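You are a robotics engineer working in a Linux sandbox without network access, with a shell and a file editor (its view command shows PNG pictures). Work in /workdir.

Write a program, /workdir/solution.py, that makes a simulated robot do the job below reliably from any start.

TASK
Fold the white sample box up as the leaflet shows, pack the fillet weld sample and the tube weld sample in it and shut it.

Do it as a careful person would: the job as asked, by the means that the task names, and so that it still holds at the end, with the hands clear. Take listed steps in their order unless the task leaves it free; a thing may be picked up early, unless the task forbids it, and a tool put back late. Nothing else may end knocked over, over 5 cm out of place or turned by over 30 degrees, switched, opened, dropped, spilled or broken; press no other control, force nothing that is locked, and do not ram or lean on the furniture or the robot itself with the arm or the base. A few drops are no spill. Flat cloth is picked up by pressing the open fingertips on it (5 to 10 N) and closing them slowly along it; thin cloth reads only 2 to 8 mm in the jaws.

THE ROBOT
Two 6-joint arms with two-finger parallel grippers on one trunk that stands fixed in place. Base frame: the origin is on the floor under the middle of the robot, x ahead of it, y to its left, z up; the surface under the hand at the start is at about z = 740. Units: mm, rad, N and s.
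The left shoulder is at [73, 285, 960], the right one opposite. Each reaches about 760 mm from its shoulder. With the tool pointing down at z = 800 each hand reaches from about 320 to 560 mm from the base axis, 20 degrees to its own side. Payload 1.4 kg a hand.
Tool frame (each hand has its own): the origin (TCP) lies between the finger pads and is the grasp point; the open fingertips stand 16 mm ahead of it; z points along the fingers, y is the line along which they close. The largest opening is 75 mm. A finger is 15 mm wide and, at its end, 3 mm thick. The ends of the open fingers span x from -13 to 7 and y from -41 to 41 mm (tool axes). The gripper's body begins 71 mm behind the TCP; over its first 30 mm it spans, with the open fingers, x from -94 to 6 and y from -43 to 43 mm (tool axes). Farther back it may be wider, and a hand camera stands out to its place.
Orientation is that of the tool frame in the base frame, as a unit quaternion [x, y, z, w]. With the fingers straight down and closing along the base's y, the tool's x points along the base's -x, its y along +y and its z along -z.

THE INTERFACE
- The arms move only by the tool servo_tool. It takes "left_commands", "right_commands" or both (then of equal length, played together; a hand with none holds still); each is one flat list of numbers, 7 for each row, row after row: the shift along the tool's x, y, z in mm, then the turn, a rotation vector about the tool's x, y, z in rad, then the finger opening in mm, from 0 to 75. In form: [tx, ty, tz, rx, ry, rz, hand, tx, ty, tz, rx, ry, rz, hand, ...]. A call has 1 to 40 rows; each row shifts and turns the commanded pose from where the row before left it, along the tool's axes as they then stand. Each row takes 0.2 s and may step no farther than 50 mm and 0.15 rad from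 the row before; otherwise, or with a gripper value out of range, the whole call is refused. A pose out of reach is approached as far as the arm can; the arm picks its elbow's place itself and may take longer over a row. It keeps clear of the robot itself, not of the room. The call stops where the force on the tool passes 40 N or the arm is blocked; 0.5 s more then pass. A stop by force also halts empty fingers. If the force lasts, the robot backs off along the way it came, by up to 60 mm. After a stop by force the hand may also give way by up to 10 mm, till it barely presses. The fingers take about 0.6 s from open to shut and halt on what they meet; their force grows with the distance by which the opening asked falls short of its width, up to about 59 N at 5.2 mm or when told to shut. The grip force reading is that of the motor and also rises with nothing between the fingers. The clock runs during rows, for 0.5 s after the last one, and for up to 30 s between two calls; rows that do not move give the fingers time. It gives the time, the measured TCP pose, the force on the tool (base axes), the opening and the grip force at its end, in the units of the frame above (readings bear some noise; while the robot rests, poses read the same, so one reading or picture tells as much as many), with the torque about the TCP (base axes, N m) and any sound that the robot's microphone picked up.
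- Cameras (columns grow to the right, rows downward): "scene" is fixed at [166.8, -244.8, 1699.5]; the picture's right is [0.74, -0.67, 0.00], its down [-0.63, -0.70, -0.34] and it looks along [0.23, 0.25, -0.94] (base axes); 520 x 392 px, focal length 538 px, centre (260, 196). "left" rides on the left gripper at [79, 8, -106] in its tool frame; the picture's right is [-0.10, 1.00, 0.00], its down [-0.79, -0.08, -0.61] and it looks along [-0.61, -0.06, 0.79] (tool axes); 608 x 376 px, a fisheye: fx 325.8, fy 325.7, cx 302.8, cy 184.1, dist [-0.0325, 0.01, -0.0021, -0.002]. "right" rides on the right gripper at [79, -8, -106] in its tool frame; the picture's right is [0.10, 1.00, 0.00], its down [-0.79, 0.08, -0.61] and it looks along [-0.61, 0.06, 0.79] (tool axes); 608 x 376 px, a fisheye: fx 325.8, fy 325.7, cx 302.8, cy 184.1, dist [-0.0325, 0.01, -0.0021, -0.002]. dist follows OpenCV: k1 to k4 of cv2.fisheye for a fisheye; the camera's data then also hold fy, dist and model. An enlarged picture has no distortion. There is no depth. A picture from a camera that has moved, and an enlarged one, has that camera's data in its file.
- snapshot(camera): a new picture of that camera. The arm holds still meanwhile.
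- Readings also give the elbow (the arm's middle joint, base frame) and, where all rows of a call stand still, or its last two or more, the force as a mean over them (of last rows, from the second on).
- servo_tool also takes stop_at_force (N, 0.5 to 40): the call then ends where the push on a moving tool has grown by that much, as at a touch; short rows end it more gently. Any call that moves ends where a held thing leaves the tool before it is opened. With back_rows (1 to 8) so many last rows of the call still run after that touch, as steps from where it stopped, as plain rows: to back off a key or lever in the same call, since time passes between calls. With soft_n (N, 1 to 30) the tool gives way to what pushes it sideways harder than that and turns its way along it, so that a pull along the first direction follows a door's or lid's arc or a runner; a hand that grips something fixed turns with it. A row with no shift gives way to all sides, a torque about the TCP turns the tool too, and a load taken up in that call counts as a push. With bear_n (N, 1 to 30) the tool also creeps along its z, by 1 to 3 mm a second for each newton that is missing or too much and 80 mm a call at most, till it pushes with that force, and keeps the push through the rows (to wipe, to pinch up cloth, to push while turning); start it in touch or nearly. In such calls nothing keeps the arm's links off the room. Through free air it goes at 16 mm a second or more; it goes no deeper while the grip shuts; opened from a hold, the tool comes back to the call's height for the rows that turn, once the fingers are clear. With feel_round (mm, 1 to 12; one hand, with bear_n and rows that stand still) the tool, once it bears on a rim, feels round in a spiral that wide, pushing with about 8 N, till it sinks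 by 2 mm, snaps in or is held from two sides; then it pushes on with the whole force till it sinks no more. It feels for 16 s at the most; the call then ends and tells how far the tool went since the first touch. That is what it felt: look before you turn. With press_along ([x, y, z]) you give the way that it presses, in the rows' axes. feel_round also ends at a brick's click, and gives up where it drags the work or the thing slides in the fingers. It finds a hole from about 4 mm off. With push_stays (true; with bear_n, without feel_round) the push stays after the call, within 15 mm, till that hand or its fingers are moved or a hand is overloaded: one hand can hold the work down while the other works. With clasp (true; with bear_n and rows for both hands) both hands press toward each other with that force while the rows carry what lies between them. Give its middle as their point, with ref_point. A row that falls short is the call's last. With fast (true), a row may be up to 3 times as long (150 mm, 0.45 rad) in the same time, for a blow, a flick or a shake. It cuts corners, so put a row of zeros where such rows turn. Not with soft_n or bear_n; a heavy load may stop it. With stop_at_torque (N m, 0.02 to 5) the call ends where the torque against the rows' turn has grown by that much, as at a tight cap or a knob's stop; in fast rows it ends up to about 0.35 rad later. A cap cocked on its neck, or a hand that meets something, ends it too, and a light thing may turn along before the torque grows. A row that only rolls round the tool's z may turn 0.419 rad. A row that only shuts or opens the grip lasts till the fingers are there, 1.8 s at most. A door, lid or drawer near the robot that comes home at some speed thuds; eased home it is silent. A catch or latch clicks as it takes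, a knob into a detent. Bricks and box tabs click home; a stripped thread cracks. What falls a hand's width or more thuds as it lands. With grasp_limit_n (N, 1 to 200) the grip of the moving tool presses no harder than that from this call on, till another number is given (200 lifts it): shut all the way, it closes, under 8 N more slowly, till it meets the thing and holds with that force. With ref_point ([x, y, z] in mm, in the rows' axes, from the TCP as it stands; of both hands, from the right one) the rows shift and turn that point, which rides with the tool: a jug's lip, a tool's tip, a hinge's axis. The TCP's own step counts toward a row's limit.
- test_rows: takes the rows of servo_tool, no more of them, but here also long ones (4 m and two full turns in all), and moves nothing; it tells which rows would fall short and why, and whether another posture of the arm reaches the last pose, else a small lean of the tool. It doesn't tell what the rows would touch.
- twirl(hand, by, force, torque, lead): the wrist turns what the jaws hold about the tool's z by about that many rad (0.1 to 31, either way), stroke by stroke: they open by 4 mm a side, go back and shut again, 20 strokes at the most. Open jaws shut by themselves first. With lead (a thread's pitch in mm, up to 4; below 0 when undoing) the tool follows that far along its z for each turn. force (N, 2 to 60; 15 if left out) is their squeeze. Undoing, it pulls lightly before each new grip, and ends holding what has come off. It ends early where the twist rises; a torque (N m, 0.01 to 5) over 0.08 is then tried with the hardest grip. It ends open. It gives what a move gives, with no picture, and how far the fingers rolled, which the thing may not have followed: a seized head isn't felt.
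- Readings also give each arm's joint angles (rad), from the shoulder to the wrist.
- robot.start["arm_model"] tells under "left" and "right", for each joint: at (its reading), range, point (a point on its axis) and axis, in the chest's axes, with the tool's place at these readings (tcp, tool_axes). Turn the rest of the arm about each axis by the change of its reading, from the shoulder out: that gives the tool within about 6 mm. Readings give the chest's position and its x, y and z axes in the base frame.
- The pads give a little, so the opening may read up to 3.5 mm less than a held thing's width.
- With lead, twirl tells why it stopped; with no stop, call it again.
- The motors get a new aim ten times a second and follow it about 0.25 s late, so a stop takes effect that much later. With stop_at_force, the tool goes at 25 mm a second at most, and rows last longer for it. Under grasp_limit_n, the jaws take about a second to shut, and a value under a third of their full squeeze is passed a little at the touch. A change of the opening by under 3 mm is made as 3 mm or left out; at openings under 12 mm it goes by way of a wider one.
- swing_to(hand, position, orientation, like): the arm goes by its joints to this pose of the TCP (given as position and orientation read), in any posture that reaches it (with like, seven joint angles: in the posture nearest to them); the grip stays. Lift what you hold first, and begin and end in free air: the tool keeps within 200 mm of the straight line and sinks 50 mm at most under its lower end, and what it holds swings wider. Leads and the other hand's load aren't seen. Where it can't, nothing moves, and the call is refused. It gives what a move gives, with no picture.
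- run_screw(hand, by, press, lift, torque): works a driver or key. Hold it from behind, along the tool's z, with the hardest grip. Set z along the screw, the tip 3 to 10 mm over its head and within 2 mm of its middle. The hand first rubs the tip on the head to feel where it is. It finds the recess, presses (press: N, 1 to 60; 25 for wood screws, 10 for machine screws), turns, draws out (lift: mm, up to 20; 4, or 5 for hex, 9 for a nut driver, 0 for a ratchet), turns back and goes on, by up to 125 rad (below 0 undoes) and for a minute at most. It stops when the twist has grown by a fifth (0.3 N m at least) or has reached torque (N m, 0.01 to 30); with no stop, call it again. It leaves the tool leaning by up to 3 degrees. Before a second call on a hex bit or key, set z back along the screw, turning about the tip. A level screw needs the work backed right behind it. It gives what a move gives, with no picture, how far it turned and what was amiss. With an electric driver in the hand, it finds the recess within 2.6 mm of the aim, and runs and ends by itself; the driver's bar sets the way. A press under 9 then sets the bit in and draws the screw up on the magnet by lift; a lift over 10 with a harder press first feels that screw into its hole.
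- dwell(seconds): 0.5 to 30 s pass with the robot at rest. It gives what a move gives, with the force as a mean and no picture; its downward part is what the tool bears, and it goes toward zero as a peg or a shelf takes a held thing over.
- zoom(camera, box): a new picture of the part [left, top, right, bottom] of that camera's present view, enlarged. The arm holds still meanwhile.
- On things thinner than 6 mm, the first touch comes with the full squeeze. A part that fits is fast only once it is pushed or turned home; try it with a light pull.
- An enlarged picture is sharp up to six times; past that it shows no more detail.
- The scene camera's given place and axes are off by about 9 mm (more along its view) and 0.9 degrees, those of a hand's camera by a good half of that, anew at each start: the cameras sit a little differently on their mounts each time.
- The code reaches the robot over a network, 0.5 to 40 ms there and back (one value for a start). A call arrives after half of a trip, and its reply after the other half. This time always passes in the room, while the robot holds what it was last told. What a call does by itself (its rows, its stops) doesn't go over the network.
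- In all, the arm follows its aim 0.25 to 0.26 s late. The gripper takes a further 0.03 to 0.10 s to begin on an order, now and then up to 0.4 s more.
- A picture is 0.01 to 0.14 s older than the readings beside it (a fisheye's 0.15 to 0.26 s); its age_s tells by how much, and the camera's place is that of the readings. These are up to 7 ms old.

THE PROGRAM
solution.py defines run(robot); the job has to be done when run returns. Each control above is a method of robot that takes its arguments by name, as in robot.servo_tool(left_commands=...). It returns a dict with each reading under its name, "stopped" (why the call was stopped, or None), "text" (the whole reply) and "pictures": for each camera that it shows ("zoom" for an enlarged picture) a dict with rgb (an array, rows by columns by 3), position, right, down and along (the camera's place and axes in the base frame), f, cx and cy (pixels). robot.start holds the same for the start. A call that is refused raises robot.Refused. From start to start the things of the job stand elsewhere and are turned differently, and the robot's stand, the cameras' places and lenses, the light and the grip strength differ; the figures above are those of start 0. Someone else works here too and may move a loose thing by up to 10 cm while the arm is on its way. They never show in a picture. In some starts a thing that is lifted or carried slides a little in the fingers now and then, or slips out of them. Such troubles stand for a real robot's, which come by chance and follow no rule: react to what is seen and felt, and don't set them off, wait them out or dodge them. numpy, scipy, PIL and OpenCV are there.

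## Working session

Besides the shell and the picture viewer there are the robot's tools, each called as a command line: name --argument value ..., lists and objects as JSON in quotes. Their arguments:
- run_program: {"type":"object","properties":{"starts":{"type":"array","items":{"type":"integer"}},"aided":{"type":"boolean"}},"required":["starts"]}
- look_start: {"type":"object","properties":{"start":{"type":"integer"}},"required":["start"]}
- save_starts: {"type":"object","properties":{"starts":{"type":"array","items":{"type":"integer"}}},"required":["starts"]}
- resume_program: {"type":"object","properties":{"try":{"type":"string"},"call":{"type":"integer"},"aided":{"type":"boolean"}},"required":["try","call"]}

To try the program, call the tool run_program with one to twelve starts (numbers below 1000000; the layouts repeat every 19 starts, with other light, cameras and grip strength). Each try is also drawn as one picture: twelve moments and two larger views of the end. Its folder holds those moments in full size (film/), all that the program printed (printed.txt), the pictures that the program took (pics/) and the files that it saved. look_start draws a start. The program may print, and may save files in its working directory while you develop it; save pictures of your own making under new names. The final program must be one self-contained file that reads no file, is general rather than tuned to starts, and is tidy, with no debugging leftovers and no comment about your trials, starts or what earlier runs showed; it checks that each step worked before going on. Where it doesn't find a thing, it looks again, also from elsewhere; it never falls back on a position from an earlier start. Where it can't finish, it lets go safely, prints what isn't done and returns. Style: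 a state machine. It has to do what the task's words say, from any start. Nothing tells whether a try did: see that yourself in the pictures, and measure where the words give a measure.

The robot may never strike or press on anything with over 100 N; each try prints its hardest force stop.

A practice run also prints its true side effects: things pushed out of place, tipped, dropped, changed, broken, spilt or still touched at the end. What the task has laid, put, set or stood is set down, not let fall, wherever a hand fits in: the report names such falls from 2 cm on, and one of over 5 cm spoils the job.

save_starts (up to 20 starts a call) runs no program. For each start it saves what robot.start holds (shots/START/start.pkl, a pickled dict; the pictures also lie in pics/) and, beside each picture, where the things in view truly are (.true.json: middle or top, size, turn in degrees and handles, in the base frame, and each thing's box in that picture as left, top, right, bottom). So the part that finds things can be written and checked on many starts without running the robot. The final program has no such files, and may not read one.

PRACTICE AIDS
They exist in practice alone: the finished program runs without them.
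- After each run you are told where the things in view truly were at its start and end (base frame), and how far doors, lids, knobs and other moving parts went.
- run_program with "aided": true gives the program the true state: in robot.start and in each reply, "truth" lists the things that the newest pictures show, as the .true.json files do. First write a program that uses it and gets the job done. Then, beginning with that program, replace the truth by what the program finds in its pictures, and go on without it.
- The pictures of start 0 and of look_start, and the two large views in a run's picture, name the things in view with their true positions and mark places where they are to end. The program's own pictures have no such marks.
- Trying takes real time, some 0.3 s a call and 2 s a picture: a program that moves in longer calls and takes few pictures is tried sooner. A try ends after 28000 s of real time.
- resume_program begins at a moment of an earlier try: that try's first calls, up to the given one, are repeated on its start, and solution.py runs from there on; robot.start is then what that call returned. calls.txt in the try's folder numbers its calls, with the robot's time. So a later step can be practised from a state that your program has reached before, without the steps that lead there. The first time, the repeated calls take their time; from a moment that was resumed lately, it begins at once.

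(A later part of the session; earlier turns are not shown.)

```bash
cd /workdir && cat src/i_pack.py src/k_task.py src/l_run.py
```

```text
# Places (x, y, turn) in the box; the first two go together, and so do the last two.
BERTHS = [(0, -32, 0), (0, 40, 0), (-34, 8, 90), (34, 8, 90)]
STOWAGE = np.array([(-64, -62, 0), (64, 76, 60)])
CARRY_HEIGHT, SIGHT_HEIGHT, PICK_OPENING = 95.0, 85.0, 50.0


def grip(kind, finger, slant, lean=0.0, skew=0.0):
    """The tool's pose in a sample's frame, with the fingers' lowest corner just clear of what is under them."""
    R = about(UP, skew) @ about(LENGTHWISE, lean) @ about(CROSSWISE, slant) @ aim(-UP, finger * CROSSWISE)
    T = finger_at(np.zeros(3), R)
    ends = np.vstack([(FINGER_END + [0, kind.thickness / 2 + 6, 0]) * [1, s, 1] for s in (1, -1)])
    return pose(p=(kind.clearance - apply(T, ends)[:, 2].min()) * UP) @ T


def about_end(kind, tilt, lean):
    """A sample tipped along and across its length, resting on its lowest edge."""
    rise = kind.size[:2] / 2 @ np.abs(np.sin(np.radians([tilt, lean])))
    return pose(about(CROSSWISE, tilt) @ about(LENGTHWISE, lean), rise * UP)


class Carry:
    """A way to pack a sample: the hand, its grip in the sample's frame, its pose in the box frame, and where the sample then lies."""

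    def __init__(self, hand, pick, place, berth):
        self.hand, self.pick, self.place, self.berth = hand, pick, place, berth


def plan_carry(crew, thing):
    """The easiest way to take a sample to a free berth; None if there is none."""
    world, card, kind = crew.world, crew.card(), thing.kind
    others = [other.moved(world.box) for other in world.packed] + [other for other in world.loose if other is not thing]
    others = np.vstack([world.table.obstacles] + [other.points() for other in others])
    berths = [Sample(kind, on_table(x, y, turn + flip, CARD)) for x, y, turn in BERTHS for flip in (0, 180)]
    berths = [b for b in berths if np.linalg.norm(b.moved(world.box).points()[:, None, :2] - others[:, :2], axis=-1).min(initial=99) > 14]
    grips = list(itertools.product((1, -1), range(-40, 41, 10)))
    turns = list(itertools.product((0, 12, -12, 24, -24), (0, 14, -14, 28, -28)))
    picks = np.array([[grip(kind, *one, *turn) for turn in turns] for one in grips])
    pick_cost = np.array([[(slant / 20) ** 2 + (lean / 8) ** 2 + (skew / 10) ** 2 for lean, skew in turns] for _, slant in grips])
    ends = list(itertools.product(berths, (0, 10, -10), (0, 10, -10)))
    sets = np.array([[berth.T @ about_end(kind, tilt, lean) @ grip(kind, *one) for berth, tilt, lean in ends] for one in grips])
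    set_cost = np.array([(tilt / 5) ** 2 + (lean / 5) ** 2 for _, tilt, lean in ends])

    def room(hand, T, opening, height):
        flat = T.reshape(-1, 4, 4)
        stops = [Poses(world, hand, hovering(flat, h), wide, NO_PUSH) for h, wide in ((0, kind.thickness), (0, opening), (height, opening))]
        gaps = [np.minimum.reduce([p.room, p.gap_to(card, 6), p.gap_to(others, 8)]) for p in stops]
        return np.minimum.reduce(gaps).reshape(T.shape[:2])

    best = (np.inf, None)
    for hand in HANDS if berths else ():
        taking = pick_cost + tightness(room(hand, thing.T @ picks, PICK_OPENING, SIGHT_HEIGHT))
        if np.isfinite(taking).any():
            setting = set_cost + tightness(room(hand, world.box @ sets, kind.thickness + 14, CARRY_HEIGHT))
            total = taking.min(1) + setting.min(1)
            g = total.argmin()
            if total[g] < best[0]:
                k = setting[g].argmin()
                best = (total[g], Carry(hand, picks[g, taking[g].argmin()], sets[g, k], ends[k][0].T))
    return best[1]


def packing_place(crew, thing):
    """A place to which the box can be slid and at which a hand can pack a sample; None if there is none."""
    world, home = crew.world, crew.world.belief.x[BOX].copy()
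    cost = world.slide_cost(PLACES) + (remoteness(PLACES, home) + remoteness(PLACES, [*BETWEEN_ARMS, 0])) / 40
    tried = np.array([home])
    for place in PLACES[np.argsort(cost)[:np.isfinite(cost).sum()]]:
        if len(tried) < 12 and remoteness(tried, place).min() > 60:
            tried, world.belief.x[BOX] = np.vstack([tried, place]), place
            plan, world.belief.x[BOX] = plan_carry(crew, thing), home
            if plan:
                return place
    return None


def sight(crew, hand, thing):
    """The sample as a hand's camera now finds it, turned the same way round; None if it is nowhere near."""
    for _ in crew.looks(hand, thing.T[:3, 3]):
        found = [new for new in crew.world.spot(hand) if new.distance(thing) < 130 and new.score > 0.7]
        if found:
            new = min(found, key=thing.distance)
            new.T = new.T @ on_table(0, 0, 180 * (new.T[:3, 0] @ thing.T[:3, 0] < 0))
            return new
    return None


def seek(crew, hand, place):
    """Looks round a place till a sample shows that is still to be packed."""
    for _ in crew.looks(hand, place):
        if any(new in crew.world.loose and new.score > 0.7 for new in crew.world.spot(hand)):
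            return


def crowding(thing):
    """The shift that takes a sample, given in the box frame, out of the way of the lid's wings and flap."""
    points = thing.points()
    return np.maximum(STOWAGE[0] - points.min(0), 0) + np.minimum(STOWAGE[1] - points.max(0), 0)


def slide_job(thing):
    """Shut fingertips press on a sample in the box and drag it away from the walls."""
    strokes, top, shift = [], apply(thing.T, thing.kind.size * UP), crowding(thing)
    shift, heading = shift + 10 * np.sign(shift), unit(shift)
    for hand, (R, cost) in itertools.product(HANDS, zip(HOLD_TURNS[HOLD_COSTS < 3], HOLD_COSTS)):
        def way(place, down=0.0, along=0.0, pace=5.0):
            return Way(finger_at(place, R), 0.0, along * heading - down * UP, pace)

        ways = [way(top + 70 * UP), way(top + 8 * UP, pace=14), way(top, 7), way(top, 7, 3), way(top + shift, 7, 4), way(top + shift, 7, 4)]
        strokes.append(Stroke(hand, cost, ways + [way(top + shift), way(top + shift + 70 * UP, pace=14)]))
    return Job(strokes, pressing([(x, y, 0.0) for x in (-35, 0, 35) for y in (130, 180)]), ['back'])


def carry(crew, thing, plan):
    """Grips a sample and sets it down in the box; True if it was still held when it got there."""
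    world, rig, hand, wide, T = crew.world, crew.rig, plan.hand, PICK_OPENING, thing.T @ plan.pick

    def go(*ways, **options):
        return rig.move(hand, *[Way(world.reading_for(hand, w.T), w.opening, w.push, w.pace) for w in ways], **options)

    def holding():
        return 1.0 < rig.width[hand] < 42

    def set_down(T):
        go(Way(hovering(T, 10), 0.0, UP, 14), Way(T, 0.0, -2 * UP, 3), rest=2)
        held, loose = holding(), rig.width[hand] + 15
        go(Way(T, loose, pace=4), Way(T, loose), Way(hovering(T, CARRY_HEIGHT), loose, pace=14))
        return held

    go(Way(hovering(T, 22), wide, pace=16))
    rig.settle(hand)
    for T in (T, hovering(T, 4)):  # A wide grip is one on the fillet weld's thin plate instead of its web.
        rig.move(hand, Way(rig.goal[hand], wide, pace=8))
        go(Way(T, wide, pace=6))
        go(Way(T, 0.0, pace=6), rest=4)
        if rig.width[hand] < 32:
            break
    if not holding():
        go(Way(T, wide, pace=8), Way(hovering(T, SIGHT_HEIGHT), wide, pace=16))
        return False
    go(Way(hovering(T, 10), 0.0, UP, 6), Way(hovering(T, SIGHT_HEIGHT), 0.0, UP, 16))
    if not holding():
        return False
    with contextlib.suppress(Trouble):
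        for _ in range(3):
            if crew.approach(hand, hovering(plan.place, CARRY_HEIGHT), 0.0):
                return holding() and set_down(world.box @ plan.place)
    if holding():
        crew.travel(hand, hovering(T, SIGHT_HEIGHT), 0.0)
        set_down(T)
    return False


MOST_TRIES = collections.defaultdict(lambda: 6, survey=7, inspect=150, pack=10)
MOST_MISHAPS = 5  # In a row.


class Task:
    """The state machine: each state is a method, and the next one follows from what was last seen."""

    def __init__(self, crew):
        self.crew, self.world, self.rig = crew, crew.world, crew.rig
        self.tries, self.put_off = collections.Counter(), set()
        self.locked, self.checked = False, False

    def next_state(self):
        if not self.world.found:
            return self.survey,
        if self.world.unclear:
            return self.inspect,
        due = self.due()
        return next((state for state in due if state not in self.put_off), (self.survey,)) if due else None

    def due(self):
        """The states that could come next, in the leaflet's order."""
        world, angles = self.world, self.world.angles
        turned = angles['back'] + angles['lid']
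        if turned > 172:
            return [] if self.checked else [(self.check_lid,)]
        if turned > 30:
            return [(self.shut_lid,)]
        if sides := self.sides_due():
            return sides
        ears = self.ears_due()
        if not self.locked:
            return ears + self.front_due() * all(state[1] in BACK_EARS for state in ears)
        if len(world.packed) < len(KINDS):
            return ears + [(self.pack,) if world.loose else (self.survey,)]
        flaps = [(self.fold, flap) for flap, least in ((WINGS[0], 84), (WINGS[1], 84), (TUCK, 60))
                 if angles[flap.crease] < least - 2 * self.tries[self.fold, flap]]
        return ears + flaps or [(self.raise_lid,) if lid_corner(angles)[2] < 22 else (self.shut_lid,)]

    def sides_due(self):
        angles, states = self.world.angles, []
        for side in SIDES:
            bare = max(angles[ear] for ear in side.panels[1:]) < 20
            if angles[side.crease] < (88 - 2 * self.tries[self.fold_side, side] if bare else 65):
                states.append((self.fold_side, side))
        return states

    def ears_due(self):
        angles, states = self.world.angles, []
        for ear in BACK_EARS + FRONT_EARS * (not self.locked):
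            if angles[ear.name] < 42:
                states.append((self.turn_ear, ear))
            elif angles[ear.name] < 87 - self.tries[self.squash_ear, ear]:
                states.append((self.squash_ear, ear))
        return states

    def front_due(self):
        angles = self.world.angles
        if angles['front'] < 15:
            return [(self.fold, FRONT)]
        return [(self.nudge, side) for side in SIDES if angles[side.crease] < 85
                and self.tries[self.nudge, side] <= self.tries[self.roll_front,]] + [(self.roll_front,)]

    def survey(self):
        """Looks the table over with the fixed camera and with both hands, and the box from near by."""
        crew, world = self.crew, self.world
        crew.release()
        if self.tries[self.survey,] > 1 and not world.found:
            world.nudged(60.0, 20.0)
        for hand in HANDS:
            crew.withdraw(hand)
        self.glance('scene')
        for hand in HANDS:
            for T in LOOKOUTS[hand]:
                rows = crew.route(hand, T, 75.0)[1]
                if rows:
                    crew.follow(hand, rows)
                    self.glance(hand)
            if world.found:
                any(crew.looks(hand, here=False))
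            self.glance('scene')
            crew.withdraw(hand)
        world.table.wall_in(np.array([ROOT * [1, SIDE[hand], 1] for hand in HANDS] + [T[:3, 3] for T in STANDBY.values()]))

    def glance(self, camera):
        self.world.look(camera)
        if self.world.found:
            self.world.spot(camera, survey=True)

    def inspect(self):
        self.crew.inspect(self.crew.worker)
        if self.world.loose:
            self.world.spot(self.crew.worker)

    def fold(self, flap):
        start = self.world.angles[flap.crease]
        if math.radians(start) * flap.places[0][1] < 12:
            done = lift(self.crew, flap.lift_job())
        else:
            done = push(self.crew, flap.push_job(start))
        self.world.expect(flap.crease, rest_after(flap.top) if done else start, 30.0)
        if flap is FRONT:
            for crease in ('top', 'inner'):
                self.world.bent(crease, 2.0)
        return done

    def fold_side(self, side):
        if self.fold(side):
            for ear in side.panels[1:]:
                self.world.expect(ear, -25.0, 20.0)

    def nudge(self, side):
        play(self.crew, side.nudge_job(self.world.angles[side.crease]))
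        self.world.bent(side.crease, 4.0)

    def turn_ear(self, ear):
        play(self.crew, ear.turn_job(self.world.angles))
        self.world.expect(ear.name, 60.0, 30.0)
        self.world.bent(ear.wall, 3.0)

    def squash_ear(self, ear):
        squash(self.crew, ear.squash_job(self.world.angles))
        self.world.expect(ear.name, 90.0, 30.0)
        self.world.bent(ear.wall, 3.0)

    def roll_front(self):
        world, angles = self.world, self.world.angles
        self.locked = roll(self.crew, roll_job(angles['front'], angles['top'] + angles['inner']))
        if self.locked:
            for crease, angle in zip(ROLL, (90.0, 86.0, 94.0, 90.0, 90.0)):
                world.expect(crease, angle, 1.5)
        else:
            for crease, angle in zip(ROLL, (52.0, 45.0, 45.0)):
                world.expect(crease, angle, 30.0)
        for side in SIDES:
            world.expect(side.crease, *(89.5, 0.5) if self.locked else (angles[side.crease], 4.0))

    def pack(self):
        crew, world = self.crew, self.world
        crew.release()
        thing = min(world.loose[:len(KINDS) - len(world.packed)], key=lambda thing: KINDS.index(thing.kind))
        if world.in_box(thing):
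            self.stow(thing)
        elif plan := plan_carry(crew, thing):
            self.fetch(thing, plan)
        elif (place := packing_place(crew, thing)) is not None:
            crew.shunt(place)
        else:
            raise NoRoom(f'no hand can pack the {thing.kind.name}')

    def stow(self, thing):
        """Makes sure of a sample that has slipped from the fingers into the box, and slides it clear of the walls."""
        crew, world = self.crew, self.world
        seen = sight(crew, crew.nearer_hand(), thing)
        world.loose = [other for other in world.loose if not world.in_box(other)]
        if seen and world.in_box(seen) and not world.counted(seen):
            inside = seen.moved(inv(world.box))
            if np.linalg.norm(crowding(inside)) < 1 or self.tries[self.pack,] == MOST_TRIES['pack']:
                world.packed.append(inside)
            else:
                play(crew, slide_job(inside))
                crew.release()
                seek(crew, crew.worker, world.box[:3, 3])

    def fetch(self, thing, plan):
        crew, world, hand = self.crew, self.world, plan.hand
        crew.withdraw(OTHER[hand])
        crew.travel(hand, hovering(thing.T @ plan.pick, SIGHT_HEIGHT), PICK_OPENING)
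        there, seen = self.rig.goal[hand], sight(crew, hand, thing)
        if seen and np.linalg.norm(Sample(thing.kind, seen.T).points() - thing.points(), axis=1).max() > 25:
            return
        world.loose = [other for other in world.loose if other.distance(seen or thing) > 1]
        if seen is None:
            return
        if self.rig.goal[hand] is not there:
            crew.travel(hand, hovering(seen.T @ plan.pick, SIGHT_HEIGHT), PICK_OPENING)
        if carry(crew, seen, plan):
            world.packed.append(Sample(seen.kind, plan.berth))
            lying = sight(crew, hand, world.packed[-1].moved(world.box))
            if lying and lying.distance(world.packed[-1].moved(world.box)) < 40:
                world.packed[-1].T = inv(world.box) @ lying.T
        else:
            seek(crew, hand, world.tool(hand)[:3, 3] * [1, 1, 0] + TABLE * UP)

    def raise_lid(self):
        lift(self.crew, raise_job())
        for crease in ('back', 'lid'):
            self.world.expect(crease, 5.0, 30.0)

    def shut_lid(self):
        crew, world = self.crew, self.world
        world.gaping = False
        inside = shut(crew, close_job(world.angles['back'], world.angles['lid']))
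        for crease in LID_PANELS[2:]:
            world.expect(crease, 88.0 if inside else world.angles[crease], 1.5)
        world.nudged(10.0, 3.0)
        for crease in ('back', 'lid'):
            world.expect(crease, 90.0 if inside else 50.0, 100.0)
        for hand in (crew.worker, OTHER[crew.worker]):
            crew.withdraw(hand)
        world.look('scene')

    def check_lid(self):
        """Looks down on the box from two places: an open one has much the same outline, but shows the samples."""
        crew, world, clear = self.crew, self.world, 0
        crew.worker = crew.nearer_hand()
        for fits in crew.looks(crew.worker, apply(world.box, RIM * UP), here=False):
            if any(world.in_box(thing) for thing in world.spot(crew.worker)):
                world.gaping = True
                for crease in ('back', 'lid'):
                    world.expect(crease, 20.0, 100.0)
                break
            if (clear := clear + fits) == 2:
                break
        self.checked = clear > 0 and not world.gaping and world.angles['back'] + world.angles['lid'] > 172

    def undone(self):
        parts = (('folding the box', self.locked), ('packing the samples', len(self.world.packed) == len(KINDS)), ('shutting the lid', self.checked))
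        return [part for part, done in parts if not done]

    def step(self, action, *things):
        action(*things)

    def run(self):
        """Goes from state to state; returns what kept it from finishing, or None."""
        mishaps = []
        while state := self.next_state():
            name = state[0].__name__
            self.tries[state] += 1
            if self.tries[state] > MOST_TRIES[name] or len(mishaps) > MOST_MISHAPS:
                return f'{name.replace("_", " ")} failed' + ''.join(f' ({mishap})' for mishap in mishaps[-1:])
            try:
                self.step(*state)
                self.crew.worked = []
                if name != 'inspect':
                    mishaps, self.put_off = [], set()
            except NoRoom as trouble:
                mishaps.append(trouble)
                self.tries[state] -= 1
                self.put_off.add(state)
            except (Trouble, self.rig.robot.Refused, ValueError) as trouble:
                mishaps.append(trouble)
                self.crew.back_off()
        return None


def run(robot):
    task = Task(Crew(World(Rig(robot))))
    try:
        hindrance = task.run()
    finally:
        task.crew.retire()
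    print(f'Not done: {", ".join(task.undone())}; {hindrance}.' if hindrance else 'The box is folded, packed and shut.')
```

```bash
cd /workdir && cat src/g_crew.py
```

```text
OTHER = {'left': 'right', 'right': 'left'}
STANDBY = {h: pose(aim(-UP, [0, 1, 0]), [290, 330 * SIDE[h], 950]) for h in HANDS}
LOOKOUTS = {h: [pose(about(CROSSWISE, -tilt) @ aim(-UP, CROSSWISE), (x, y * SIDE[h], z))
                for x, y, z, tilt in ((290, 330, 990, 0), (320, 130, 990, 0), (400, 260, 1060, 22))] for h in HANDS}
VIEW_DISTANCE = 125.0
HOLD_FORCE, DRAG_FORCE, TABLE_GRIP = 23.0, 8.0, 0.42
GUIDE_GAIN = np.array([0.12, 0.12, 0.35])  # N / mm
EASY, DRAG_COST = 20.0, 5.0
BETWEEN_ARMS = np.array([380.0, 0.0])
PLACES = np.array([(x, y, math.radians(yaw)) for x in range(300, 501, 25) for y in range(-175, 246, 35) for yaw in range(-60, 61, 15)])
STEPS = np.array([(x, y, math.radians(yaw)) for x in range(-60, 61, 15) for y in range(-60, 61, 20) for yaw in (-8, 0, 8)])
DRAG_SPOTS = [(0, 0, 0), (30, 40, 0.5), (-30, 40, 0.5), (30, -40, 0.5), (-30, -40, 0.5)]
ROLL = ['front', 'top', 'inner', 'front ear+', 'front ear-']
FINGER_END = np.array([(x, y, z) for z, back, thick in ((16, -13, 3.2), (-8, -24, 9), (-24, -39, 16)) for x in (back, 7) for y in (0, thick)], float)


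def finger_at(place, R, opening=0.0, finger=0):
    """The tool pose that puts the end of one finger's pad (finger 1 or -1, or 0 for between them) at a place."""
    return pose(R, place - R @ (TIP + [0, finger * opening / 2, -0.5]))


def against(place, normal, R, opening, finger, gap=0.0):
    """The tool pose at which a finger (0: both, shut), its end as high as a place, stands a gap off a steep plane there."""
    T = finger_at(place, R, opening, finger)
    hull = np.vstack([(FINGER_END + [0, opening / 2, 0]) * [1, s, 1] for s in ((finger,) if finger else (1, -1))])
    away = normal * [1, 1, 0] / (1 - normal[2] ** 2)
    return pose(p=away * (gap - dot(apply(T, hull) - place, normal).min())) @ T


def holding_turns():
    """Orientations for a shut hand that presses down, and what each costs."""
    turns, costs = [], []
    for lean in (0, 18, 32, 45):
        for toward in np.arange(0, 360, 30) if lean else (0,):
            for roll in np.radians(np.arange(0, 360, 30)):
                turns.append(about(level(math.radians(toward)), lean) @ aim(-UP, level(roll)))
                costs.append((lean / 22) ** 2)
    return np.array(turns), np.array(costs)


HOLD_TURNS, HOLD_COSTS = holding_turns()


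def hovering(T, height, along=0.4):
    """A pose drawn back till it is this much higher: straight up (along = 0), along its fingers (1) or in between."""
    back = (1 - along) * UP - along * T[..., :3, 2]
    T = T.copy()
    T[..., :3, 3] += back * height / back[..., 2:]
    return T


def hover(opening):
    """How high over a hold a hand comes and goes, and how far along its fingers."""
    return (50, 1.0) if opening else (70, 0.0)


def heading(way, later):
    return unit(apply(later.T, TIP) - apply(way.T, TIP))


def raised(hand, T, height):
    """A pose lifted to a height over the table, and drawn toward the arm's root as far as its reach demands."""
    T = pose(p=(0, 0, max(0, TABLE + height - T[2, 3]))) @ T
    home = unit((ROOT * [1, SIDE[hand], 1] - T[:3, 3]) * [1, 1, 0])
    for _ in range(4):
        T = pose(p=home * max(0, 20 - joints_for(hand, T)[1])) @ T
    return T


def remoteness(places, place):
    """How far the box's ends move between places, roughly."""
    return np.linalg.norm((places - place) * [1, 1, 170], axis=-1)


def detours(hand, start, goal):
    """Poses to pass through between two others, the plainest first."""
    yield []
    pairs = [[raised(hand, T, height) for T in (start, goal)] for height in (130, 190, 260)]
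    yield from pairs
    yield from ([a, STANDBY[hand], b] for a, b in pairs)
    ends = joints_for(hand, np.array([start, goal, STANDBY[hand]]))[0]
    dice = np.random.default_rng(0)
    for k in range(60):
        q = dice.dirichlet([1, 1, 0.7]) @ ends + dice.normal(0, [0.2, 0.15, 0.15, 0.25, 0.25, 0.5])
        middle = raised(hand, arm_at(hand, np.clip(q, JOINT_LOW + 0.3, JOINT_HIGH - 0.3))[0], 110)
        yield [pairs[0][0]] * (k % 2) + [middle] + [pairs[0][1]] * (k // 2 % 2)


def joint_path(hand, stops):
    """Tool poses, a row apart, on the way by the joints from stop to stop."""
    q = []
    for a, b in zip(stops, stops[1:]):
        T = arm_at(hand, np.linspace(a, b, 9))[0]
        shift = np.linalg.norm(np.diff(T[:, :3, 3], axis=0), axis=1).max()
        turn = np.linalg.norm(rotvec(np.swapaxes(T[:-1, :3, :3], 1, 2) @ T[1:, :3, :3]), axis=1).max()
        q += list(np.linspace(a, b, 1 + math.ceil(8 * max(shift / 36, turn / 0.12, 1e-3)))[1:])
    return arm_at(hand, np.array(q))[0]


class Stroke:
    """One way of doing a move: a hand, a cost, and its phases, lists of stops in the box frame from above the work to clear of it."""

    def __init__(self, hand, cost, *phases):
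        self.hand, self.cost, self.phases = hand, cost, phases
        self.ways = [way for phase in phases for way in phase]
        self.style = (hand, *np.round(self.ways[0].T[:3, :3].ravel(), 1))

    def twist(self, pivots):
        """The most that the stroke twists the box about each of these points (N mm)."""
        tips, pushes = np.array([apply(way.T, way.point) for way in self.ways]), np.array([way.push for way in self.ways])
        return np.abs(cross(tips - pivots[:, None], pushes)[..., 2]).max(1)


class Holds:
    """Tool poses in the box frame at which a hand could hold the box, with their costs.

    The hand comes with its fingers this far open, shuts them and pushes; the panels that it touches are no obstacles.
    It must also have room when it is shifted by any of its later moves."""

    def __init__(self, T, cost, push, opening=0.0, touched=()):
        self.T, self.cost, self.push, self.opening, self.touched = np.array(T), np.array(cost), push, opening, list(touched)
        self.later = []


def pressing(spots, push=-HOLD_FORCE * UP, height=CARD + 1, turns=slice(None)):
    """Shut fingertips on the card at one of these spots (x, y, cost)."""
    T = [pose(R, (x, y, height) - R @ TIP) for x, y, _ in spots for R in HOLD_TURNS[turns]]
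    return Holds(T, [spot[2] + cost for spot in spots for cost in HOLD_COSTS[turns]], push, 0.0, ROLL * (height > 20))


def pinching(angles, walls, alongs, force):
    """The fingers on both faces of one of these standing walls, at one of these places along it."""
    frames, T, costs = panel_poses(angles), [], []
    for wall, finger, along, (slant, cost) in itertools.product(walls, (1, -1), alongs, both_ways((14, 0.5), (28, 1.5), (42, 3.5))):
        point, axis = (np.array([*v, 0.0]) for v in PANELS[wall][1:3])
        out = cross(UP, axis)
        place = point + 38 * out + along * np.abs(axis) + 3.3 * (wall == 'front') * UP
        T.append(frames[wall] @ finger_at(place, about(UP, slant) @ aim(-out, finger * UP)))
        costs.append(cost + abs(along - alongs[0]) / 60)
    return Holds(T, costs, -force * UP, 44.0, list(walls) + ROLL * ('front' in walls))


class Job:
    """Strokes that would each do a move, the ways to hold the box meanwhile, the panels touched and the angles passed.

    A touchy job fails if the box turns under the hold."""

    def __init__(self, strokes, holds, worked, sweep=(), touchy=False):
        self.strokes, self.holds, self.worked, self.sweep, self.touchy = strokes, holds, worked, sweep, touchy
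        self.margin, self.refused = 0.0, []
        work = np.mean([stroke.ways[len(stroke.ways) // 2].T[:2, 3] for stroke in strokes], 0)
        self.place = np.array([*(BETWEEN_ARMS - (work + holds.T[:, :2, 3].mean(0)) / 2), 0.0])


class Hold:
    """A hand that holds the box down; T is its true pose in the box frame, anchor its readings there."""

    def __init__(self, hand, T, push, opening):
        self.hand, self.T, self.push, self.opening, self.anchor = hand, T, push, opening, None

    def over(self, height=None):
        usual, along = hover(self.opening)
        return hovering(self.T, height or usual, along)


class Crew:
    """Both hands at work on the box: one holds it down while the other makes strokes."""

    def __init__(self, world):
        self.world, self.rig = world, world.rig
        self.hold, self.worker, self.worked, self.made = None, 'right', [], collections.defaultdict(list)

    def poses(self, hand, ways):
        B = self.world.box
        return Poses(self.world, hand, B @ np.array([w.T for w in ways]), np.array([w.opening for w in ways], float),
                     np.array([w.push for w in ways]) @ B[:3, :3].T, np.array([w.point for w in ways]))

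    def readings(self, hand, ways):
        B = self.world.box
        return [Way(self.world.reading_for(hand, B @ w.T), w.opening, B[:3, :3] @ w.push, w.pace, w.point) for w in ways]

    def card(self, but=(), **changes):
        """Points on the standing panels and on what is packed."""
        world = self.world
        return apply(world.box, np.vstack([card_points({**world.angles, **changes}, but)] + [thing.points() for thing in world.packed]))

    def price(self, job, stroke):
        """A stroke's cost; one that was made before gives way to others."""
        return stroke.cost + 5 * sum(style == stroke.style for style, _ in self.made[job.worked[0]])

    def swept(self, job):
        """Points that the card passes in a job, in the box frame."""
        points = np.vstack([self.card(job.holds.touched, **angles) for angles in [{}, *job.sweep]])
        return apply(inv(self.world.box), points[np.unique(points.round(), axis=0, return_index=True)[1]])

    def place_cost(self, job, places, swept):
        """What it costs to do a job with the box at these places: near the robot's platform, or where it was tried time and again."""
        tried = sum(remoteness(places, place) < 45 for _, place in self.made[job.worked[0]])
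        return 6 * np.maximum(tried - 1, 0) + np.array([tightness(platform_gap(apply(box_pose(place), swept)) + 5) for place in places])

    def free_holds(self, hand, holds, card):
        """The holds that are free of everything but the other hand: box poses, Poses, costs."""
        T, cost = holds.T, holds.cost + 6
        if self.hold and self.hold.hand == hand and np.array_equal(self.hold.push, holds.push):
            cost = cost - 6 * (np.abs(T - self.hold.T).max((1, 2)) < 1e-6)
        poses = Poses(self.world, hand, self.world.box @ T, holds.opening / 2, self.world.box[:3, :3] @ holds.push)
        poses.room = np.minimum.reduce([poses.room, self.world.table.depth(poses.T[:, :3, :3] @ TIP + poses.T[:, :3, 3]) - 25,
                                        3 * arm_room(self.world, hand, hovering(poses.T, *hover(holds.opening)))])
        keep = np.argsort(cost + tightness(poses.room))[:min(700, np.sum(poses.room > 0))]
        poses = poses.pick(keep)
        poses.room = np.minimum.reduce([poses.room, poses.gap_to(card, 4), poses.gap_to(self.world.clutter)])
        for shift in holds.later:
            poses.room = np.minimum(poses.room, Poses(self.world, hand, self.world.box @ pose(p=shift) @ T[keep], 0.0, NO_PUSH).room + 4)
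        free = poses.room > 0
        return T[keep][free], poses.pick(free), cost[keep][free]

    def choose(self, job):
        """The cost of the roomiest stroke for a job, the stroke, and a hold to go with it."""
        card, swept = self.card(job.worked), self.swept(job)
        ranked, here = [], self.place_cost(job, self.world.belief.x[None, BOX], swept)[0]
        for stroke in job.strokes:
            poses = self.poses(stroke.hand, stroke.ways)
            room = poses.room.min()
            if room > 0:
                room = min(room, poses.gap_to(card, 8).min(), poses.gap_to(self.world.clutter).min())
            if room > 0:
                ranked.append((here + self.price(job, stroke) + tightness(room, job.margin), stroke, poses))
        best, holds = (np.inf, None, None), {}
        for own, stroke, poses in sorted(ranked, key=lambda entry: entry[0])[:14]:
            if own >= best[0]:
                break
            hand = OTHER[stroke.hand]
            if hand not in holds:
                holds[hand] = self.free_holds(hand, job.holds, apply(self.world.box, swept))
            T, held, cost = holds[hand]
            if len(T):
                twist = (stroke.twist(T[:, :3, 3]) / 220) ** 2
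                total = own + cost + twist + job.touchy * twist ** 2 + tightness(np.minimum(held.room, held.gap_from(poses)), job.margin)
                for style, refused in job.refused:
                    total += (4 + 12 * (style == stroke.style)) * np.exp(-np.linalg.norm((T - refused) * [60, 60, 60, 1], axis=(1, 2)) / 80)
                if total.min() < best[0]:
                    best = (total.min(), stroke, Hold(hand, T[total.argmin()], job.holds.push, job.holds.opening))
        return best

    def better_place(self, job, to_beat):
        """The place (x, y, turn) for the box that makes most room for a job, or None if none beats a cost."""
        world, home = self.world, self.world.belief.x[BOX].copy()
        if self.standing_walls():
            places = np.vstack([PLACES, home + STEPS])
        else:
            places = np.vstack([PLACES[PLACES[:, 2] == 0] + [0, 0, home[2]], home + STEPS[STEPS[:, 2] == 0]])
        effort = DRAG_COST + remoteness(places, home) / 40 + world.slide_cost(places)
        places, effort = places[np.isfinite(effort)], effort[np.isfinite(effort)]
        boxes, own = np.array([box_pose(place) for place in places]).reshape(-1, 1, 4, 4), np.full(len(places), np.inf)
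        for stroke in job.strokes:
            T = boxes @ np.array([w.T for w in stroke.ways[::3]])
            own = np.minimum(own, self.price(job, stroke) + tightness(arm_room(world, stroke.hand, T.reshape(-1, 4, 4)).reshape(T.shape[:2]).min(1)))
        own += self.place_cost(job, places, self.swept(job)[::5])
        hope = own + effort + remoteness(places, job.place) / 15
        best, tried = (to_beat, None), np.array([home])
        for k in np.argsort(hope):
            if len(tried) > (12 if best[0] < 35 else 30):
                break
            if own[k] + effort[k] + 6 < best[0] and remoteness(tried, places[k]).min() > 35:
                tried = np.vstack([tried, places[k]])
                world.belief.x[BOX] = places[k]
                best = min(best, (self.choose(job)[0] + effort[k], places[k]), key=lambda entry: entry[0])
        world.belief.x[BOX] = home
        return best[1]

    def standing_walls(self):
        return [name for name in ('side+', 'side-', 'front') if self.world.angles[name] > 70]

    def shunt(self, place):
        """Slides and turns the box over the table by a standing wall."""
        world, home, best = self.world, self.world.belief.x[BOX].copy(), (np.inf, None)
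        self.release()
        boxes = np.array([box_pose(x) for x in np.linspace(home, place, 2 + int(remoteness(place, home) / 25))])
        for hand, wall in itertools.product(HANDS, self.standing_walls()):
            holds = pinching(world.angles, [wall], (0, 30, -30), 1.0)
< truncated lines 283-323 >
...0:
                raise Trouble('no hand can slide the box')
            return self.drag(place - shift / 2)
        if not self.take_hold(hold):
            return
        hand, start = hold.hand, world.tool(hold.hand)[:3, 3]
        way = world.reading_for(hand, pose(p=shift) @ world.tool(hand))
        pull = DRAG_FORCE * (TABLE_GRIP * unit(shift) - UP)
        self.rig.move(hand, Way(hold.anchor, 0.0, pull), Way(way, 0.0, pull, 12), rest=2)
        lack = np.clip(self.rig.miss(hand) @ unit(shift), 0, 30)
        self.rig.move(hand, Way(way, 0.0, pull + 0.12 * lack * unit(shift)), rest=3)
        hold.anchor = self.rig.at[hand].copy()
        world.belief.x[:2] += (world.tool(hand)[:3, 3] - start)[:2]
        world.nudged(8.0, 5.0)
        self.let_go()
        self.inspect(hand)

    def release(self):
        if self.hold:
            self.withdraw(OTHER[self.hold.hand])
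            self.let_go()

    def nearer_hand(self):
        return min(HANDS, key=lambda hand: np.linalg.norm(self.world.box[:3, 3] - STANDBY[hand][:3, 3]))

    def standing(self, hand):
        return Poses(self.world, hand, self.world.tool(hand, self.rig.goal[hand])[None], self.rig.opening[hand], self.rig.push[hand])

    def route(self, hand, goal, opening, escape=False):
        """The roomiest of a few ways through free air to a true pose: how much room it lacks, and its rows.

        An escape pays no heed to the card round the hand."""
        start, other = self.world.tool(hand, self.rig.goal[hand]), self.standing(OTHER[hand])
        card, foot, tight, asked = self.card()[:0 if escape else None], foot_error(hand, self.world.belief.x), [], 0
        for via in itertools.islice(detours(hand, start, goal), 3 * escape, None):
            stops, stretch = joints_for(hand, inv(foot) @ np.array([start] + via + [goal]))
            if stretch[1:].min() < 0:
                continue
            path = foot @ joint_path(hand, stops)
            poses = Poses(self.world, hand, path, np.maximum(opening, self.rig.opening[hand] * (np.arange(len(path)) < 5)), NO_PUSH)
            room = np.minimum.reduce([poses.room, poses.gap_to(card), poses.gap_to(self.world.clutter), poses.gap_from(other) + 6,
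                                      poses.true[:, :, 2].min(1) - TABLE])
            lack = (np.minimum(min(room[0], room[-1]) - 1, 18) - room).max()
            rows = [Way(T, opening) for T in arm_at(hand, poses.q)[0]]
            leaving = np.logical_and.accumulate(room <= 0)
            if np.any(room <= leaving * max(room[0] - 3, -15)):
                continue
            if lack > 0 or leaving[0]:
                tight.append((max(lack, 0) - room[leaving].sum(), rows))
            elif (asked := asked + 1) < 10 and self.rig.could_play({hand: rows}):
                return 0.0, rows
        tight.sort(key=lambda entry: entry[0])
        return next((entry for entry in tight[:6] if self.rig.could_play({hand: entry[1]})), (np.inf, None))

    def travel(self, hand, goal, opening):
        lack, rows = self.route(hand, goal, opening)
        if lack > 0 and not self.hold and goal is not STANDBY[hand]:
            self.withdraw(OTHER[hand])
            lack, rows = self.route(hand, goal, opening)
        if rows is None and goal is STANDBY[hand]:
            rows = self.route(hand, goal, opening, escape=True)[1]
        if rows is None:
            raise NoWay(f'no free way for the {hand} hand')
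        self.follow(hand, rows)

    def follow(self, hand, rows):
        stop = self.rig.play({hand: rows}, rest=2)
        if stop:
            raise Trouble(f'the {hand} hand was stopped on its way: {stop}')

    def withdraw(self, hand):
        if np.linalg.norm(self.world.tool(hand)[:3, 3] - STANDBY[hand][:3, 3]) > 25:
            self.travel(hand, STANDBY[hand], self.rig.opening[hand])

    def vantage(self, hand, target, creases, eyes):
        """The pose that shows a point and these creases best, from another place than any of these; None if there is none."""
        world = self.world
        T = np.array([pose(R, target - VIEW_DISTANCE * R[:, 2]) for R in HOLD_TURNS])
        poses = Poses(world, hand, T, self.rig.opening[hand], NO_PUSH)
        cost = HOLD_COSTS / 2 + np.abs(poses.q - self.rig.joints[hand]).max(1) + tightness(poses.room)
        poses, cost = poses.pick(np.argsort(cost)[:200]), np.sort(cost)[:200]
        cost += tightness(np.minimum.reduce([poses.gap_to(self.card()), poses.gap_to(world.clutter), poses.gap_from(self.standing(OTHER[hand]))]))
        lenses, tried, best = poses.T[:, :3, :3] @ LENS + poses.T[:, :3, 3], [], (np.inf, None)
        for k in np.argsort(cost)[:np.isfinite(cost).sum()]:
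            if len(tried) < 24 and all(np.linalg.norm(lenses[k] - eye) > gap for group, gap in ((eyes, 80), (tried, 45)) for eye in group):
                tried.append(lenses[k])
                best = min(best, (cost[k] - 4 * world.clarity(hand, poses.T[k], creases), poses.T[k]), key=lambda entry: entry[0])
        return best[1]

    def looks(self, hand, target=None, here=True):
        """Looks from where a hand is, then from one side after another, at a point or else at what is unclear of the box.

        Yields whether the box showed."""
        world, eyes = self.world, []
        if here:
            eyes.append(apply(world.tool(hand), LENS))
            yield world.look(hand)
        for _ in range(3):
            creases, frames = world.unclear, panel_poses(world.angles)
            middle = np.mean([apply(frames[name], PANEL_POINTS[name]).mean(0) for name in creases or ['base']], 0)
            T = self.vantage(hand, apply(world.box, middle) if target is None else target, creases, eyes)
            if T is None:
                return
            eyes.append(apply(T, LENS))
            rows = self.route(hand, T, self.rig.opening[hand])[1]
            if rows:
                self.follow(hand, rows)
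                yield world.look(hand)

    def inspect(self, hand):
        """Looks at the box till its place and its creases are clear, with the other hand too if need be."""
        world, shown = self.world, False
        for here in (True, False):
            if not here:
                self.release()
                self.withdraw(hand)
                hand = OTHER[hand]
            for fits in self.looks(hand, here=here):
                shown |= fits
                if shown and not world.unclear:
                    return
        if not shown:
            world.found = False
            raise Trouble('the box is not where it was')
        for crease in world.unclear:
            world.expect(crease, world.angles[crease], 2.4)

    def approach(self, hand, T, opening):
        """Brings a hand to a pose in the box frame; False if the box turns out not to be as it was thought to be."""
        world, hold = self.world, self.hold
        before = world.belief.x[:17].copy()
        self.travel(hand, world.box @ T, opening)
        there = self.rig.goal[hand]
        self.inspect(hand)
        if remoteness(world.belief.x[BOX], before[BOX]) > 25 or np.abs(world.belief.x[ANGLES] - before[ANGLES]).max() > 12 or self.hold is not hold:
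            return False
        if self.rig.goal[hand] is not there:
            self.travel(hand, world.box @ T, opening)
        return True

    def take_hold(self, hold):
        """False if the box has moved meanwhile."""
        hand, world, rig = hold.hand, self.world, self.rig
        self.withdraw(OTHER[hand])
        if not self.approach(hand, hold.over(), hold.opening):
            return False
        if hold.opening:
            self.perform(hand, [Way(hold.T, hold.opening, pace=12), Way(hold.T, 0.0, pace=6)], rest=3)
        else:
            self.perform(hand, [Way(hold.over(8), 0.0, pace=20), Way(hold.T, 0.0, -3 * UP, 4)])
        hold.anchor, self.hold = rig.at[hand].copy(), hold
        rig.move(hand, Way(hold.anchor, 0.0, world.box[:3, :3] @ hold.push))
        world.nudged(2.0, 0.8)
        return True

    def let_go(self):
        if self.hold:
            hold, self.hold = self.hold, None
            self.rig.move(hold.hand, Way(hold.anchor, 0.0), Way(hold.anchor, hold.opening, pace=6), *self.readings(
                hold.hand, [Way(hold.over(8), pace=4), Way(hold.over(), pace=20)]))
            self.world.nudged(2.0, 0.8)

    def back_off(self):
        """After a mishap: lifts the free hand clear of the box, then the one that holds it."""
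        world, rig, hold = self.world, self.rig, self.hold
        self.hold = None
        if hold and spare_reach(hold.hand, rig.at[hold.hand]) >= 2:
            rig.play({hold.hand: [Way(rig.at[hold.hand], 0.0, -10 * UP)] * 3})
        for hand in sorted(HANDS, key=lambda h: bool(hold) and h == hold.hand):
            T, opening = world.tool(hand), max(rig.width[hand], 24.0 * (rig.width[hand] > 1.5))
            rise = min(TABLE + 120 - T[2, 3], 90.0)
            for along in (0.4, 1.0, 0.0) if rise > 0 else ():
                rows = rig.track(hand, [Way(rig.at[hand], opening, pace=8), Way(world.reading_for(hand, hovering(T, rise, along)), pace=10)])
                if min(spare_reach(hand, row.T) for row in rows) >= 2 and rig.could_play({hand: rows}) and not rig.play({hand: rows}):
                    break
            rows = self.route(hand, STANDBY[hand], opening)[1] if hold and hand != hold.hand else None
            if rows:
                rig.play({hand: rows})
        world.nudged(10.0, 4.0)
        for crease in self.worked:
            world.bent(crease, 20.0)
        self.worked = []

    def retire(self):
        """Lets go of the box and takes both hands away from it."""
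        for _ in range(3):
            try:
                self.release()
                for hand in HANDS:
                    self.withdraw(hand)
                return
            except Trouble:
                self.back_off()

    def arrange(self, job):
        """Chooses a stroke, and has the box placed and held for it; None if the box has moved meanwhile."""
        cost, stroke, hold = self.choose(job)
        for _ in range(4):
            place = self.better_place(job, cost) if cost > EASY else None
            if place is None:
                break
            self.shunt(place) if self.standing_walls() else self.drag(place)
            cost, stroke, hold = self.choose(job)
        if stroke is None:
            raise NoRoom(f'no room to work on the {job.worked[0]}')
        kept = self.hold and hold.hand == self.hold.hand and np.array_equal(hold.T, self.hold.T)
        if kept and np.linalg.norm(self.lack(hold.hand, hold)[:2]) < 14:
            return stroke
        self.release()
        return stroke if self.take_hold(hold) else None

    def prepare(self, job):
        """Brings a hand to the first stop of a stroke that the robot itself finds clear."""
        self.worked = []
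        for _ in range(5):
            with contextlib.suppress(NoWay):
                stroke = self.arrange(job)
                if not stroke or not self.approach(stroke.hand, stroke.ways[0].T, stroke.ways[0].opening):
                    continue
                rows = self.rig.track(stroke.hand, self.readings(stroke.hand, stroke.ways))
                if min(spare_reach(stroke.hand, row.T) for row in rows) > 3 and self.rig.could_play(self.with_hold(stroke.hand, rows)):
                    self.worker, self.worked = stroke.hand, job.worked
                    self.made[job.worked[0]].append((stroke.style, self.world.belief.x[BOX].copy()))
                    self.world.nudged(4.0, 1.5)
                    return stroke
                job.refused.append((stroke.style, self.hold.T))
            job.margin += 7
        raise Trouble(f'the arms have no room at the {job.worked[0]}')

    def with_hold(self, hand, rows):
        """A hand's rows together with those in which the holding hand leans against its push."""
        if not self.hold or self.hold.hand == hand:
            return {hand: rows}
        push = self.world.box[:3, :3] @ self.hold.push
        return {hand: rows, self.hold.hand: [Way(self.hold.anchor, 0.0, push - 0.7 * row.push * [1, 1, 0]) for row in rows]}

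    def perform(self, hand, ways, **options):
        """Plays stops given in the box frame."""
        stop = ways and self.rig.play(self.with_hold(hand, self.rig.track(hand, self.readings(hand, ways))), **options)
        if stop and stop != 'out of reach':
            raise Trouble(f'the {hand} hand was stopped at its work: {stop}')

    def together(self, ways):
        """Brings both hands to their stops at the same time."""
        stop = self.rig.play({hand: self.rig.track(hand, self.readings(hand, [way])) for hand, way in ways.items()})
        if stop:
            raise Trouble(f'the hands were stopped at their work: {stop}')

    def lack(self, hand, way):
        """How far the fingertips are from a stop, in the box frame."""
        return apply(way.T, TIP) - apply(inv(self.world.box) @ self.world.tool(hand), TIP)

    def creep(self, hand, way, within=2.5):
        """Slides the fingertips over the table to a stop by force alone: a command far ahead of them would dig them in."""
        ahead = unit(way.push * [1, 1, 0])
        for extra in np.arange(0, 3, 0.6):
            short = max(0.0, self.lack(hand, way) @ ahead - 1.5)
            self.perform(hand, [way.changed(-short * ahead, extra * (ahead + 0.3 * UP))])
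            if self.lack(hand, way) @ ahead < within:
                break

    def climb(self, hand, ways):
        """Takes a flap's edge on from the first of these stops, pushing harder along its arc where it lags; False if it slips off."""
        extra = 0.0
        for last, way in zip(ways, ways[1:]):
            ahead = heading(last, way)
            for _ in range(3):
                self.perform(hand, [way.changed(push=extra * ahead)])
                lack = self.lack(hand, way)
                if np.linalg.norm(cross(lack, ahead)) > 20:
                    return False
                extra = np.clip(extra + 0.25 * lack @ ahead, -2, 5)
                if lack @ ahead < 6:
                    break
        return True

    def press(self, hand, ways, ahead):
        """Dwells at stops of growing force till the fingertips are as far ahead as they should be."""
        for way in ways:
            self.perform(hand, [way], rest=3)
            if self.lack(hand, way) @ ahead < 1:
                break

    def guide(self, hand, ways, within=6.0, most=5.0):
        """Plays stops one by one, pushing harder toward each till the fingertips are there; returns what the last one lacks."""
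        extra = lack = np.zeros(3)
        for way in ways:
            for _ in range(3):
                self.perform(hand, [way.changed(push=extra)])
                lack = self.lack(hand, way)
                extra = np.clip(extra + lack * GUIDE_GAIN, -most, most)
                if np.linalg.norm(lack) < within:
                    break
        return lack
```

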